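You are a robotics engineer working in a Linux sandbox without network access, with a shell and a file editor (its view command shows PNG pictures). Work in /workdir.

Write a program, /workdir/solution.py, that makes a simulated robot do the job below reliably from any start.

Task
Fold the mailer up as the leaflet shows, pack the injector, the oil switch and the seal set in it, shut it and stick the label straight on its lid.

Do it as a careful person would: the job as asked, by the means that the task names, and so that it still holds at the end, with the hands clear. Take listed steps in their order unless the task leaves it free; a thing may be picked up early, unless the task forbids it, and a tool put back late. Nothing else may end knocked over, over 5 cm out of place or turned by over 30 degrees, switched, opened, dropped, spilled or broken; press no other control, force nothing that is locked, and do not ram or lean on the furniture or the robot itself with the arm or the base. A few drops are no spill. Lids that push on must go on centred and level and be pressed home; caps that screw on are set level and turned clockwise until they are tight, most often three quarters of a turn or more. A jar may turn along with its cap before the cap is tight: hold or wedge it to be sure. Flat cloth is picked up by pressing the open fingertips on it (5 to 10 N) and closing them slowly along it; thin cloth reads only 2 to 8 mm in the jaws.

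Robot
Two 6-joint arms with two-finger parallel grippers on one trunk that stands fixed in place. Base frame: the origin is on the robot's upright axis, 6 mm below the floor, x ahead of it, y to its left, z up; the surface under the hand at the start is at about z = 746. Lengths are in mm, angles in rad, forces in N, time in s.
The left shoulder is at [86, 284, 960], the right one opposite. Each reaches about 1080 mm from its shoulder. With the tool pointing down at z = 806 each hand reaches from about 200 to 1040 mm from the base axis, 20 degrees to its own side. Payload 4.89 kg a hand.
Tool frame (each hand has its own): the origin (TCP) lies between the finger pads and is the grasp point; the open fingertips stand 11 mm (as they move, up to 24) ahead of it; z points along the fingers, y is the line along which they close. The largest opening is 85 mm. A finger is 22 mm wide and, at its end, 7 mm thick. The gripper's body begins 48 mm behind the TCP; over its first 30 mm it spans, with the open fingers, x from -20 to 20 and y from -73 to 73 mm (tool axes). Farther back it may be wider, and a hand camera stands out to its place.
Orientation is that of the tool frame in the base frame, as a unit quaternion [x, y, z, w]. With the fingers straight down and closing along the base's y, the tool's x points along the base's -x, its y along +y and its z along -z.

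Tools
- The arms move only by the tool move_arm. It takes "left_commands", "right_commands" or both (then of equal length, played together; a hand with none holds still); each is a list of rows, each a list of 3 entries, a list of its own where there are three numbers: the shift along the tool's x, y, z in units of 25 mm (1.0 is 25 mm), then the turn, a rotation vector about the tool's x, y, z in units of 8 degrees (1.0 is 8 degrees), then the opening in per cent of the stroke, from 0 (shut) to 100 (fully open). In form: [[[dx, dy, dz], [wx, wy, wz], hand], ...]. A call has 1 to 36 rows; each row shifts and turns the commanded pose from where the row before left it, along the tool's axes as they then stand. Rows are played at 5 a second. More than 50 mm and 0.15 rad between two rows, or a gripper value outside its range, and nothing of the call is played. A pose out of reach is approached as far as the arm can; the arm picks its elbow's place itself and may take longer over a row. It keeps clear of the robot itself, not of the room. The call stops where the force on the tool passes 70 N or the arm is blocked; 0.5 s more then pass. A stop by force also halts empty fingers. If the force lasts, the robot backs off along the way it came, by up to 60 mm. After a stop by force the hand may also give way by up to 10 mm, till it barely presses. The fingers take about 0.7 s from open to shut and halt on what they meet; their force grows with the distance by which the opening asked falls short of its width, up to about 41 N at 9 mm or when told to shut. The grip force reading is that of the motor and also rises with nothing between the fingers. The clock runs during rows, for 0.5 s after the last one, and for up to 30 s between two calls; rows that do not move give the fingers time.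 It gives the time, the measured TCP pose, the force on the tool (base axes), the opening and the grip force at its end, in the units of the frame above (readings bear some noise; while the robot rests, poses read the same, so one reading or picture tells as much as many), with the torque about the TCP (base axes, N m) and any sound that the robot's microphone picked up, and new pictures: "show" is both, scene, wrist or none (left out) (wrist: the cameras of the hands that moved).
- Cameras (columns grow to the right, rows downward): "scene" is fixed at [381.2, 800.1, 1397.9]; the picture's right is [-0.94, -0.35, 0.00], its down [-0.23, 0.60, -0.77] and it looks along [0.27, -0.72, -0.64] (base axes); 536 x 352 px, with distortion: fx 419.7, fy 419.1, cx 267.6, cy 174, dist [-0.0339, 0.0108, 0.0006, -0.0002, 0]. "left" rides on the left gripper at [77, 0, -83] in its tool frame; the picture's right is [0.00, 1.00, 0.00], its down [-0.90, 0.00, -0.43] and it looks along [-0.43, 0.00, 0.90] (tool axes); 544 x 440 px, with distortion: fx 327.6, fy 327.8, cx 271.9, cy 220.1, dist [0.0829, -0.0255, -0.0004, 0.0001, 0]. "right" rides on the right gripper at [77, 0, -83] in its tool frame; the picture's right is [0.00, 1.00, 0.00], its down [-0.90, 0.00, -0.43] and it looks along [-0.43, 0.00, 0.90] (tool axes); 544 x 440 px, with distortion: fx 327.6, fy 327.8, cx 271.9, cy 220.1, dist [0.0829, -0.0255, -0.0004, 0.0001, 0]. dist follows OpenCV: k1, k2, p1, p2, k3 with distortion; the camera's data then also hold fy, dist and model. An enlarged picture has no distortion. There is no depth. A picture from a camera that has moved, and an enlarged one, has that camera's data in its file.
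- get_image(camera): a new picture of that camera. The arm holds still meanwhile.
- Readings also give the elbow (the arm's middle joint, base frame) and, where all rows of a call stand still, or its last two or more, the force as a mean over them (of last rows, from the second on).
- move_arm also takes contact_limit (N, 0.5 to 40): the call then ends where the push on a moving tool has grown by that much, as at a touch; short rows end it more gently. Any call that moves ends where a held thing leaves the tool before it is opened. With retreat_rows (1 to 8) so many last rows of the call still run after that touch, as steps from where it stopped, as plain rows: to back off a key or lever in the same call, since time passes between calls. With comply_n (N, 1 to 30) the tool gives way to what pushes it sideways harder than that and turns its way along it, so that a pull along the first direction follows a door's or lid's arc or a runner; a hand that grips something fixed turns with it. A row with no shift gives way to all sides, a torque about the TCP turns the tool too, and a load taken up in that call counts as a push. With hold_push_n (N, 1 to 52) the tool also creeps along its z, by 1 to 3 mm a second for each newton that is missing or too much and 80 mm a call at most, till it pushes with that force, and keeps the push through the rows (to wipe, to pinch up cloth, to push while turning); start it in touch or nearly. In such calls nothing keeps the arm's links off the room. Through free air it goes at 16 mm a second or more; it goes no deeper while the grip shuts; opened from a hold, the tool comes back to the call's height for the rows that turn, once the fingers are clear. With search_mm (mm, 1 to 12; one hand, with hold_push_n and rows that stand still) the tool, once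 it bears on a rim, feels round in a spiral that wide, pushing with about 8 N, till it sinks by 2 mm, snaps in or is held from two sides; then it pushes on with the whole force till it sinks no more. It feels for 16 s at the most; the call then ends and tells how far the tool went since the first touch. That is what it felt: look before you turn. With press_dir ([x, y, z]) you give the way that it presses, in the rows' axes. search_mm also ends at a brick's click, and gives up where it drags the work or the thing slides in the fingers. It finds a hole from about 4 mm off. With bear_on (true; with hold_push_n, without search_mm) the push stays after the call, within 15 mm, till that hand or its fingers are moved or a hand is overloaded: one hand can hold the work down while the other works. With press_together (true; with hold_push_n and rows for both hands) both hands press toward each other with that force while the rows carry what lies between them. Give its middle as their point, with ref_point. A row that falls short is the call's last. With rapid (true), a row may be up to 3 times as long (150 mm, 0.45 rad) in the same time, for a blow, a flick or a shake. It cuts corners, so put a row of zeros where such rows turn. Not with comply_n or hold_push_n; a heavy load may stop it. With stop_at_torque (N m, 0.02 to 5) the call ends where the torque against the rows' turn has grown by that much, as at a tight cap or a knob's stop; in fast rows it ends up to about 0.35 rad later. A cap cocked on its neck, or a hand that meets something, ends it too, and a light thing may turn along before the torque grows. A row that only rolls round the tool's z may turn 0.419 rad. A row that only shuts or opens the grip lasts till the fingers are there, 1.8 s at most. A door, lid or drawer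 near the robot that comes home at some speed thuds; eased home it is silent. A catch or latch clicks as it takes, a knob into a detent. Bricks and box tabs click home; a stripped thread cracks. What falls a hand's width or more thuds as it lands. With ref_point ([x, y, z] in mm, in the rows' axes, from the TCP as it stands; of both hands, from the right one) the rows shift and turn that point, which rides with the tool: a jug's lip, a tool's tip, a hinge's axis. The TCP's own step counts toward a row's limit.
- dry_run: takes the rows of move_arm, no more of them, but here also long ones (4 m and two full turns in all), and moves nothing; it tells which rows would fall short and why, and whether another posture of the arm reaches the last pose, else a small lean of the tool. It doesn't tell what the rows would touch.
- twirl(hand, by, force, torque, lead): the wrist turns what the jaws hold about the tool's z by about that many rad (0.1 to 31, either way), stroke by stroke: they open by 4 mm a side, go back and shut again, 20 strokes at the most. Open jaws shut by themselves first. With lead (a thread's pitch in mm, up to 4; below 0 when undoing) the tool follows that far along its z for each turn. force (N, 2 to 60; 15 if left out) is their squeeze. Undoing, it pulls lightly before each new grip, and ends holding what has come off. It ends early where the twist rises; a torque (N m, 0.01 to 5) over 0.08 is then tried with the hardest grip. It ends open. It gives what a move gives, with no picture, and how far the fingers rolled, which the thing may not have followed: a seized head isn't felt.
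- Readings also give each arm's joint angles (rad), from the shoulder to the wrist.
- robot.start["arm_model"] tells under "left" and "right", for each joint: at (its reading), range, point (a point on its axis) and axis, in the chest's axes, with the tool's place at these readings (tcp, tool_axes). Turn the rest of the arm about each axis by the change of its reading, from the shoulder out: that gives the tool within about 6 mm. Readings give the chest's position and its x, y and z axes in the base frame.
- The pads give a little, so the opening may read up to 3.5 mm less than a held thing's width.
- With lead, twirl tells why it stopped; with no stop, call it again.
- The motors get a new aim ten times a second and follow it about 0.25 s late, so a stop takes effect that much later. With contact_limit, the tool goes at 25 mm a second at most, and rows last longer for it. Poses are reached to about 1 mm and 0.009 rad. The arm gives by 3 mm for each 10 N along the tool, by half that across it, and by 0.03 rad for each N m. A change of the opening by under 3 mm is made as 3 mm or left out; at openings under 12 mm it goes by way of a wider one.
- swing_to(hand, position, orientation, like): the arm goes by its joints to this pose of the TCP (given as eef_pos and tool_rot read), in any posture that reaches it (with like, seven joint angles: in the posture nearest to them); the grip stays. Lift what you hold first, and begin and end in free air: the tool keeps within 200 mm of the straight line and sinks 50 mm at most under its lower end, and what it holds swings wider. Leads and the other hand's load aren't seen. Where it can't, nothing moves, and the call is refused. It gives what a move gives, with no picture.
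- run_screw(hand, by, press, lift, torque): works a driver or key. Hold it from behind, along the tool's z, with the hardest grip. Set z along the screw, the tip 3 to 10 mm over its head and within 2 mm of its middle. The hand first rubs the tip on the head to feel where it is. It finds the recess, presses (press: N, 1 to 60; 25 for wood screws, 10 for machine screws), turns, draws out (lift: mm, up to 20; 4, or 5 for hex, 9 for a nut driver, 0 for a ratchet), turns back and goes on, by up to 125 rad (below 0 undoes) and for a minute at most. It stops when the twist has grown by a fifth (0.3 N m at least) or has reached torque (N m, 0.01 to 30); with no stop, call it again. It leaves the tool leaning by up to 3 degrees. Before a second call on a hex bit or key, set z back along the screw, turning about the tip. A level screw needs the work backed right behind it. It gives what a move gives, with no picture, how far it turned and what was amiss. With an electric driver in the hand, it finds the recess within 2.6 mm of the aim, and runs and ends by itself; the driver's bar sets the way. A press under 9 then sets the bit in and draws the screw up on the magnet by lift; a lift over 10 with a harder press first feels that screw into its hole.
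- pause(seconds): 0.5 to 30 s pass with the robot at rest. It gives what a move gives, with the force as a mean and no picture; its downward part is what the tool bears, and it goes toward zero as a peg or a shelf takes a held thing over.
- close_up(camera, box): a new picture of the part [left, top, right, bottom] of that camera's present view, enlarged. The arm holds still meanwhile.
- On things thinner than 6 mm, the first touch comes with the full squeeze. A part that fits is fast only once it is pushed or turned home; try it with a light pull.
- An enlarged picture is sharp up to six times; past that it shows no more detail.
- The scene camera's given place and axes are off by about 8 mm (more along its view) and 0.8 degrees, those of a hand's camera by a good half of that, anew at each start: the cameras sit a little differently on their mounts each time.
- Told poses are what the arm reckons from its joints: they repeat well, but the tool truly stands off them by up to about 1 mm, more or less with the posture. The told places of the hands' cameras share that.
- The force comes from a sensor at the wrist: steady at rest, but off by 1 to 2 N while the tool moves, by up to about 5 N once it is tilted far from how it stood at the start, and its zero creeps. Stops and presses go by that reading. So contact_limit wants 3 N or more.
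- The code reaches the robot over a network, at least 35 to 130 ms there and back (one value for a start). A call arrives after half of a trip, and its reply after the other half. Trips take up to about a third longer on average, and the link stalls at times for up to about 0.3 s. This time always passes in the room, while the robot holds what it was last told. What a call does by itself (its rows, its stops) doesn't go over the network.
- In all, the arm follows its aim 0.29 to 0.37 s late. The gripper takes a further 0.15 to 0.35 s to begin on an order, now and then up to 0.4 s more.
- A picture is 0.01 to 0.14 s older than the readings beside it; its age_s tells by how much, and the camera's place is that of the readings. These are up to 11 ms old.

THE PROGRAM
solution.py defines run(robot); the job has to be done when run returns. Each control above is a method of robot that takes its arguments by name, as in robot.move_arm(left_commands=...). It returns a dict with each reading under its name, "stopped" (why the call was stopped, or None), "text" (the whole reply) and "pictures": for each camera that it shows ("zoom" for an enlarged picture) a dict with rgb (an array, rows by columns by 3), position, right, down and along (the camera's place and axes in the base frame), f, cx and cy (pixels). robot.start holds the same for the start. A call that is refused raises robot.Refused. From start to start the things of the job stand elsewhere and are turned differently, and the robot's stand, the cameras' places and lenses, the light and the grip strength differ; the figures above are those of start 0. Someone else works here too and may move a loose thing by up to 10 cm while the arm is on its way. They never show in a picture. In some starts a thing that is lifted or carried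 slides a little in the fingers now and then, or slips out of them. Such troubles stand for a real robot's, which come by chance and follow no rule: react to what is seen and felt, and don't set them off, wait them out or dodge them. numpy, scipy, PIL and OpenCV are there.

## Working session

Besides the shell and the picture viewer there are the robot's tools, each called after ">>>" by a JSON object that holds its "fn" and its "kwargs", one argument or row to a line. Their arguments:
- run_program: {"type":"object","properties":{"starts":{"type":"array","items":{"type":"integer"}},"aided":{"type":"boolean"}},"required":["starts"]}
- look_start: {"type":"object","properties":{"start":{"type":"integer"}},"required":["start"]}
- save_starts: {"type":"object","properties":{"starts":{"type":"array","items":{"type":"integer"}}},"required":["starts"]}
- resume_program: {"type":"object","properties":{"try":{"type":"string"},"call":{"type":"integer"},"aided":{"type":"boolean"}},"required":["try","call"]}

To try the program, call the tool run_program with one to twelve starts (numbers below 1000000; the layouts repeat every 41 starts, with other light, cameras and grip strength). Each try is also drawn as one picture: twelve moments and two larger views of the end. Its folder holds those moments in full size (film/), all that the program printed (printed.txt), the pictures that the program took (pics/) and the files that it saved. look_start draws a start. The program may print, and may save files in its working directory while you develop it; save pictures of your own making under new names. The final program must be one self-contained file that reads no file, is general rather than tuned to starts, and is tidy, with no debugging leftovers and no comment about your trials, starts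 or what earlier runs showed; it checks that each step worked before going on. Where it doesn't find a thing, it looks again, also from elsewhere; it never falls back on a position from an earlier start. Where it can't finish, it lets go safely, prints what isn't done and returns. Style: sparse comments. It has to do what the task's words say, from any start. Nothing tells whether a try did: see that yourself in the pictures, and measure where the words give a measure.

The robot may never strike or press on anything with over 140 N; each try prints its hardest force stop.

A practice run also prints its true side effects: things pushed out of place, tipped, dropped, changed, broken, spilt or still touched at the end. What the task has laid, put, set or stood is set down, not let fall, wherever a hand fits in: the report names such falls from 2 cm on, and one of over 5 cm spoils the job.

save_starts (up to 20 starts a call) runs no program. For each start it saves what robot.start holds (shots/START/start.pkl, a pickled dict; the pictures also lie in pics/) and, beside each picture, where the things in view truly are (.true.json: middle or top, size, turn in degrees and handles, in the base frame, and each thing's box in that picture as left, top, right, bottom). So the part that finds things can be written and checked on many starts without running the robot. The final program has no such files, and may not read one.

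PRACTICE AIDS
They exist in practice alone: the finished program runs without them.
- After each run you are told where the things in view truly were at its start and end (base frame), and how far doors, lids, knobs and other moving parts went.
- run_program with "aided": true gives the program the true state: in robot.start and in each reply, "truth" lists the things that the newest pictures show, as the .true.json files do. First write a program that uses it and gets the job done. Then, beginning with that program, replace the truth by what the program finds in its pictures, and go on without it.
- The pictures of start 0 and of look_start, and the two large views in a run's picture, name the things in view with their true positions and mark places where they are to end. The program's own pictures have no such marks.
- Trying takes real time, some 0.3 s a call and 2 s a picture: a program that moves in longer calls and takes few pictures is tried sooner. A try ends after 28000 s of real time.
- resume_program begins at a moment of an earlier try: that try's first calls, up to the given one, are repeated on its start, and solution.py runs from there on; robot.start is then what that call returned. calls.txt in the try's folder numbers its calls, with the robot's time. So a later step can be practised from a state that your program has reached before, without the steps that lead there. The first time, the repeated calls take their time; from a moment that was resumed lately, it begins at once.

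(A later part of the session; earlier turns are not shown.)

View /tmp/a.png

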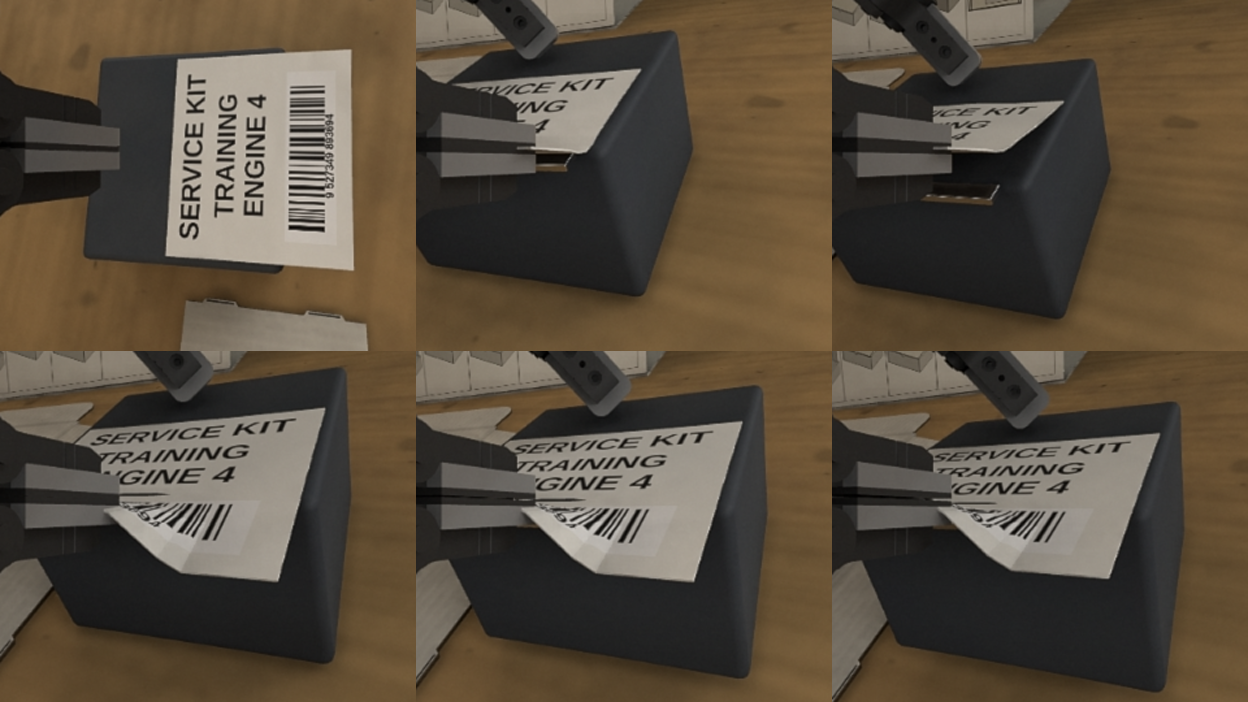

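```bash
cd /workdir && wc -l dev/*.py && cat mk.py
```

```text
   78 dev/dbg.py
   23 dev/exp.py
  244 dev/fold.py
   73 dev/geom.py
  142 dev/lib.py
   14 dev/main.py
   79 dev/pack.py
  328 dev/place.py
  335 dev/see.py
  105 dev/shut.py
 1421 total
"""mk.py FIRST LAST [run]  -> debug solution.py;  mk.py final -> the finished one"""
import sys,re,glob,os,py_compile
os.chdir('/workdir')
FILES=[f for f in 'lib geom see place fold pack shut label main'.split() if os.path.exists(f'dev/{f}.py')]
s=''.join(open(f'dev/{f}.py').read() for f in FILES)
a=sys.argv[1:]
if a[0]=='final':
    s=''.join(l for l in s.splitlines(True) if '# DEBUG' not in l)
else:
    r=None
    if len(a)>2:
        d=glob.glob('runs/'+a[2]+'*')[0];f=f'{d}/s_{a[0]}.txt'
        r=open(f if os.path.exists(f) else d+'/s_next.txt').read();print('resume',d[5:],'call',eval(r)[0])
    s+=open('dev/dbg.py').read()+(open('dev/exp.py').read() if os.path.exists('dev/exp.py') else '')+f'\nFIRST,LAST={a[0]!r},{a[1]!r}\nRESUME={r}\n'
open('solution.py','w').write(s);py_compile.compile('solution.py',doraise=True);os.system('date')
```

```bash
cd /workdir && cat dev/lib.py dev/geom.py
```

```text
import re
import numpy as np
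import cv2
from scipy.ndimage import maximum_filter1d
from scipy.optimize import least_squares
from scipy.spatial.transform import Rotation as Rot

UP = np.array([0.0, 0.0, 1.0])
HAND = {1: 'right', -1: 'left'}


def vec(*a):
    return np.array(a, float)


def unit(a):
    a = np.asarray(a, float)
    return a / np.linalg.norm(a)


def turn(axis, deg):
    return cv2.Rodrigues(np.eye(3)['xyz'.index(axis)] * np.radians(deg))[0]


def sind(a):
    return np.sin(np.radians(a))


def cosd(a):
    return np.cos(np.radians(a))


def wrap(a, period=360.0):
    return (a + period / 2) % period - period / 2


def aim(z, x):
    """Tool axes with the fingers along z and the camera on the side of x."""
    z = unit(z)
    y = unit(np.cross(z, x))
    return np.column_stack([np.cross(y, z), y, z])


DOWN = aim(-UP, (-1, 0, 0))


def tip_length(gap):
    """How far the fingertips stand ahead of the TCP at this opening."""
    return np.sqrt(57.5 ** 2 - (gap / 2 - 5.5) ** 2) - 33.0


class Halt(Exception):
    pass


class Pose:
    """Point midway between the fingertips, tool axes and opening in mm."""

    def __init__(self, tip, R, gap):
        self.tip, self.R, self.gap = np.asarray(tip, float), R, float(gap)

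    @property
    def tcp(self):
        return self.tip - self.R[:, 2] * tip_length(self.gap)

    def moved(self, d=(0, 0, 0), gap=None):
        return Pose(self.tip + np.asarray(d, float), self.R, self.gap if gap is None else gap)


def between(a, b, t):
    rv = Rot.from_matrix(a.R.T @ b.R).as_rotvec()
    return Pose(a.tip + t * (b.tip - a.tip), a.R @ Rot.from_rotvec(t * rv).as_matrix(), a.gap + t * (b.gap - a.gap))


class Frame:
    def __init__(self, origin, yaw):
        self.o, self.yaw, self.R = np.asarray(origin, float), yaw, turn('z', yaw)

    def point(self, *p):
        return self.o + self.R @ np.array(p, float).ravel()

    def local(self, p):
        return (np.asarray(p) - self.o) @ self.R

    def pose(self, tip, R, gap=0.0):
        return Pose(self.point(tip), self.R @ R, gap)


class Rig:
    def __init__(self, robot):
        self.robot, self.last = robot, robot.start
        self.at = {h: self.measured(h, min(85.0, self.width(h))) for h in HAND.values()}
        self.clicks = 0

    def measured(self, h, gap=None):
        gap = self.at[h].gap if gap is None else gap
        R = Rot.from_quat(self.last[h + '_tool_rot']).as_matrix()
        return Pose(np.array(self.last[h + '_eef_pos']) + R[:, 2] * tip_length(gap), R, gap)

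    def force(self, h):
        return np.array(self.last[h + '_ft_force'])

    def width(self, h):
        return self.last[h + '_grip_width']

    def move(self, paths, speed=170.0, rest=0, **options):
        """Play way points for one hand or both, then rows at rest. Tells whether a touch ended the move."""
        paths = {h: [p] if isinstance(p, Pose) else list(p) for h, p in paths.items()}
        track = {h: [self.at[h]] for h in paths}
        for k in range(max(len(p) for p in paths.values())):
            legs = {h: (track[h][-1], p[min(k, len(p) - 1)]) for h, p in paths.items()}
            n = max(max(np.linalg.norm(b.tip - a.tip) / min(speed / 5, 42), abs(b.gap - a.gap) / 30,
                        Rot.from_matrix(a.R.T @ b.R).magnitude() / 0.14) for a, b in legs.values())
            n = max(1, int(np.ceil(n - 1e-6)))
            for h, (a, b) in legs.items():
                track[h] += [between(a, b, (i + 1) / n) for i in range(n)]
        track = {h: t[1:] + [t[-1]] * rest for h, t in track.items()}
        rows = {h + '_commands': [[(a.R.T @ (b.tcp - a.tcp) / 25).tolist(),
                                   (Rot.from_matrix(a.R.T @ b.R).as_rotvec(degrees=True) / 8).tolist(),
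                                   float(np.clip(b.gap / 0.85, 0, 100))] for a, b in zip([self.at[h]] + t, t[:36])]
                for h, t in track.items()}
        self.last = self.robot.move_arm(**rows, **options)
        text, total = self.last['text'], len(next(iter(track.values())))
        self.clicks += sum(line.count('click') for line in text.splitlines() if line.startswith('heard'))
        short = 'out of reach' in text
        cut = re.search(r'row (\d+)', text) if short or self.last['stopped'] else None
        played = min(total, int(cut.group(1)) if cut else 36)
        self.at.update({h: t[played - 1] for h, t in track.items()})
        ahead = {h: t[played:] for h, t in track.items()}
        if cut:
            # A stop leaves both hands where they stand.
            ahead = {h: [p] + ahead.get(h, []) for h, p in self.at.items()}
            self.at = {h: self.measured(h) for h in self.at}
        log(self, paths)  # DEBUG
        if 'as much as was asked' in text:
            return True
        if short:
            raise Halt('a pose is out of reach')
        if self.last['stopped'] and 'left the tool' not in text:
            raise Halt('the arm was %s' % self.last['stopped'].split(';')[0])
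        return bool(played < total or cut) and self.move(ahead, speed, **options)


# The blank, flat, in its own frame: x to the right, y toward the lid, z up from the table.
# name: (parent, point on the crease, way the panel extends, outline)
def both_halves(half):
    return half + [(-x, y) for x, y in reversed(half)]


PANELS = {
    'base': (None, (0, 0), (0, 1), both_halves([(103.2, -61.5), (103.2, 61.5)])),
    'front': ('base', (0, -61.5), (0, -1),
              both_halves([(4, -111.8), (8.5, -115.5), (10.5, -122.3), (100, -122.3), (100, -61.5)])),
    'back': ('base', (0, 61.5), (0, 1), both_halves([(100, 61.5), (100, 122.6)])),
    'lid': ('back', (0, 122.6), (0, 1), both_halves([(92, 122.6), (92, 242.3)])),
    'tuck': ('lid', (0, 242.3), (0, 1),
             both_halves([(87.5, 242.3), (87.5, 277), (84.5, 286.5), (77, 294.4), (66, 297.5)])),
}
EAR = [(100, 65), (110, 65.5), (152.5, 65.6), (157.3, 70), (157.3, 105), (133, 118), (100, 121)]
WING = [(92, 125.5), (104, 127.8), (117, 136.8), (131, 153.3), (144, 176), (144, 217.5), (92, 236.4)]
for side in (1, -1):
    for name, parent, crease, outline in (
            ('front ear', 'front', 100, [(x, -y) for x, y in reversed(EAR)]),
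            ('back ear', 'back', 100, EAR),
            ('wing', 'lid', 92, WING),
            ('outer', 'base', 103.2, [(103.2, -62.5), (164.2, -62.5), (164.2, 62.5), (103.2, 62.5)]),
            ('top', ('outer', side), 164.2, [(164.2, -59), (171.1, -59), (171.1, 59), (164.2, 59)]),
            ('inner', ('top', side), 171.1, [(171.1, -59), (230.3, -56), (230.3, 56), (171.1, 59)])):
        PANELS[name, side] = (parent, (side * crease, 0), (side, 0), [(side * x, y) for x, y in outline][::side])


def panel_frame(name, angles, panels=PANELS):
    """Turn and shift that take a point of the flat blank to its place in the folded one."""
    parent, crease, way, _ = panels[name]
    if parent is None:
        return np.eye(3), np.zeros(3)
    R0, t0 = panel_frame(parent, angles, panels)
    R = cv2.Rodrigues(vec(way[1], -way[0], 0) * np.radians(angles.get(name, 0.0)))[0]
    pivot = vec(*crease, 1.5)
    return R0 @ R, t0 + R0 @ (pivot - R @ pivot)


def lean(tilt, toward, camera):
    """Tool axes with the wrist leaning toward a bearing and the camera on the side of another."""
    axis = vec(-sind(toward), cosd(toward), 0)
    return Rot.from_rotvec(axis * np.radians(tilt)).as_matrix() @ aim(-UP, (cosd(camera), sind(camera), 0))


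# Corners of the shut fingers' ends, from the point between the tips.
TIP_HULL = np.array([(sx * x, sy * y, z) for sx in (1, -1) for sy in (1, -1) for x, y, z in
                     ((6, 7.3, 0), (9.5, 7.3, -1.5), (11, 7.3, -5), (7, 12.5, -6.5), (7, 14.3, -12))])


def touching(point, push, R):
    """Where the tip of shut fingers stands when they bear on a face at a point."""
    hull = TIP_HULL @ R.T
    depth = hull @ push
    weight = np.exp(depth - depth.max())
    contact = weight @ hull / weight.sum()
    return np.asarray(point, float) - contact - push * (depth.max() - contact @ push)


def behind(name, spot, angles, R):
    """Tip position of shut fingers that bear on a panel's outer face."""
    Rp, t = panel_frame(name, angles)
    return touching(Rp @ vec(*spot, 0) + t, Rp[:, 2], R)

def slant(side, tilt, toward, camera):
    """As lean, with bearings given for the right hand and mirrored for the left."""
    return lean(tilt, *[a if side > 0 else 180 - a for a in (toward, camera)])


def tilted(side, out, forward):
    """Tool axes with the camera toward the robot, leaning outward from the mailer and toward the robot."""
    return turn('y', side * out) @ turn('x', forward) @ lean(0, 0, -90)
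```

```bash
cd /workdir && cat dev/exp.py dev/main.py dev/dbg.py; cat dev/label.py
```

```text
def lab(g,tag,zoom=None):
    for c in ('right',): g.robot.get_image(camera=c)
    t=g.robot.T.get('label'); f=g.robot.T.get('label feeder'); L=g.M if zoom=='box' else frame_of(g.label); s=lambda a:','.join('%.0f'%x for x in a)
    note('LAB',tag,t and '%s y%.0f t%d z%s'%(s(L.local(t['centre'])),wrap(t['yaw']-L.yaw),t['tilt'],s(vec(*t['foot_top_z'])-L.o[2])),'feed',f and s(L.local(f['centre'])),'F',(g.force('right')@L.R).round(1),g.width('right'))
def e1(g):
    L=frame_of(g.label)
    views=g.look({'right':viewpoint(L,(0,0,0),260,tilted(1,20,0))})+g.look({'right':viewpoint(L,(0,-20,0),230,tilted(1,-10,-10))})
    g.label=LABEL.fit(g.label,views,dict(PLACE,z=2)); g.label['z']=g.box['z']+75; L=frame_of(g.label)
    g.move({'right':L.pose((40,-70,110),turn('x',55)@lean(0,0,0),24)})
    R=lean(35,170,-150)
    g.move({'left':[above(L,(-10,70),R,z) for z in (90,8)]}); g.move({'left':above(L,(-10,70),R,-14)},speed=25,rest=1); note('hold',g.force('left'))
def e2(g):
    L=frame_of(g.label); R=turn('x',55)@lean(0,0,0)
    for u,steps in ((40,(2,4,7,10,15,22)),(0,(2,4,6,8,11,14,18,24,32,45))):
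        tip=vec(u,-15.3,1.2)-19*R[:,2]
        p=L.pose(tip,R,40)
        g.move({'right':[backed_off(p,35).moved(UP*20),backed_off(p,25).moved(UP*-12)]},rest=1)
        g.move({'right':p.moved(UP*-3)},speed=30,rest=2)
        g.move({'right':[p.moved(gap=30),p.moved(gap=0)]},rest=4); lab(g,'shut %s'%g.last['right_finger_force'])
        for s in steps:
            g.move({'right':L.pose(tip+(0,0,s),R,0)},speed=15,rest=2); lab(g,'lift %d'%s)
        g.move({'right':p.moved(gap=0)},speed=20); g.move({'right':p},rest=3); g.move({'right':backed_off(p,35)}); lab(g,'off')
STEPS=STEPS[:1]+[('',e1),('',e2)]


STEPS = [('finding the things', survey),
         ('laying out the mailer', place_blank),
         ('raising the back wall', raise_back),
         ('raising the front wall', raise_front),
         ('rolling in the right wall', right_wall),
         ('', right_latch),  # DEBUG
         ('rolling in the left wall', left_wall),
         ('', left_roll),  # DEBUG
         ('packing the cartons', pack),
         ('folding the wings', fold_wings),
         ('folding the tuck flap', fold_tuck),
         ('shutting the lid', shut)]


import pickle, time, traceback
LOG = open('log.txt', 'w', buffering=1)
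def note(*a):
    print(*a, file=LOG)
def fake(g): return type(g.robot).__name__=='Fake'
def short(n):
    return (n if isinstance(n,str) else 'RL'[n[1]<0]+n[0]).replace('mailer ','').replace('right ','R').replace('left ','L').replace(' wall','').replace('wall ','').replace('lid wing','wing').replace(' flap','').replace('ack ear','e').replace('ront ear','e')
def log(g, hands):
    r = g.last
    extra = [l for l in r['text'].split('\n') if not l.startswith(('time_s', 'left_', 'right_', 'chest', 'left joints', 'right joints'))]
    s = 't=%.1f' % r['time_s']
    M = g.M if getattr(g,'box',None) else Frame((0, 0, 0), 0)
    f = lambda a: ','.join('%.0f' % x for x in a)
    for h in [h for h in g.at if h in hands or np.linalg.norm(g.force(h))>45]:
        m = g.measured(h)
        s += ' | %s %s e %s F %s g %.1f' % (h[0], f(M.local(m.tip)), f((m.tip - g.at[h].tip) @ M.R), f(g.force(h) @ M.R), r[h + '_grip_width'])
    note(s.replace('-0,','0,').replace('-0 ','0 '), *[e[:110] for e in extra])
class Spy:
    def __init__(s, robot): s.r=robot; s.start=robot.start; s.Refused=robot.Refused; s.n=0; s.T={}; s.all={}
    def __getattr__(s, name):
        def call(**k):
            s.n+=1; r=getattr(s.r,name)(**k)
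            if name=='move_arm': s.T={}
            if r.get('pictures'):
                s.T.update({t['name']:t for t in r.get('truth',[])}); s.all.update(s.T)
            return r
        return call
def versus(g,tag,keys=()):
    """Compare the belief with the truth of the newest pictures."""
    if fake(g): return
    T=g.robot.T; m=T.get('mailer'); A={short(n):t['now'] for n,t in T.items() if 'now' in t}
    s='SEE %s'%tag
    if m: s+=' err %.1f,%.1f,%.1f %.1fd t%d'%(*g.M.local(vec(*m['centre'])-UP*1.5),wrap(m['yaw']-g.M.yaw),m['tilt'])
    s+=''.join(' %s=%.0f/%s'%(short(k),g.box[k],'%.0f'%A.pop(short(k)) if short(k) in A else '?') for k in keys)
    note(s,'|',' '.join('%s=%.0f'%kv for kv in sorted(A.items()) if abs(kv[1])>1.5 and abs(kv[1]-90)>3.5))
def tell(g,tag,*cams):
    if fake(g): return
    for c in cams: g.robot.get_image(camera=c)
    versus(g,tag)
def carton_note(g,name,f):
    if fake(g): return
    t=g.robot.T.get(name); fm=lambda o,y:'%.1f,%.1f,%.0f %.0fd'%(*g.M.local(o),wrap(y-g.M.yaw,180))
    if f or (t and in_box(g,t['centre'])): note('CART',name,fm(f.o,f.yaw) if f else None,'/',fm(t['centre'],t['yaw'])+' t%d'%t['tilt'] if t else '')
def keep(g,views):
    if fake(g): return
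    pickle.dump(dict(views=[(v.hand,v.raw) for v in views],poses={h:vars(g.measured(h)) for h in g.at},T=dict(g.robot.T),state=freeze(g)),open('v%03d.pkl'%g.robot.n,'wb'))
def freeze(g):
    def f(x):
        if isinstance(x,Pose): return ('Pose',x.tip.tolist(),x.R.tolist(),x.gap)
        if isinstance(x,Frame): return ('Frame',x.o.tolist(),float(x.yaw))
        if isinstance(x,dict): return {k:f(v) for k,v in x.items()}
        if isinstance(x,np.ndarray): return ('array',x.tolist())
        return x.item() if isinstance(x,np.generic) else x
    return f({k:v for k,v in vars(g).items() if k not in('robot','last')})
def thaw(x):
    if isinstance(x,dict): return {k:thaw(v) for k,v in x.items()}
    if isinstance(x,tuple) and x[0]=='Pose': return Pose(x[1],np.array(x[2]),x[3])
    if isinstance(x,tuple) and x[0]=='Frame': return Frame(*x[1:])
    if isinstance(x,tuple) and x[0]=='array': return np.array(x[1])
    return x
def run(robot):
    g = Job(Spy(robot))
    names=[f.__name__ for _,f in STEPS]
    if RESUME: vars(g).update(thaw(RESUME[1])); g.robot.n=RESUME[0]
    try:
        for _,f in STEPS[names.index(FIRST):names.index(LAST)+1]:
            note('STAGE',f.__name__,g.robot.n,'t=%.0f'%g.last['time_s'])
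            open('s_%s.txt'%f.__name__,'w').write(repr((g.robot.n,freeze(g))))
            f(g)
        note('DONE',g.robot.n,'t=%.0f'%g.last['time_s'])
        open('s_next.txt','w').write(repr((g.robot.n,freeze(g))))
    except Halt as e:
        note('HALT', e)
    except Exception:
        note('CRASH', traceback.format_exc())
    if g.box: tell(g,'end','scene','left','right')cat: dev/label.py: No such file or directory
```

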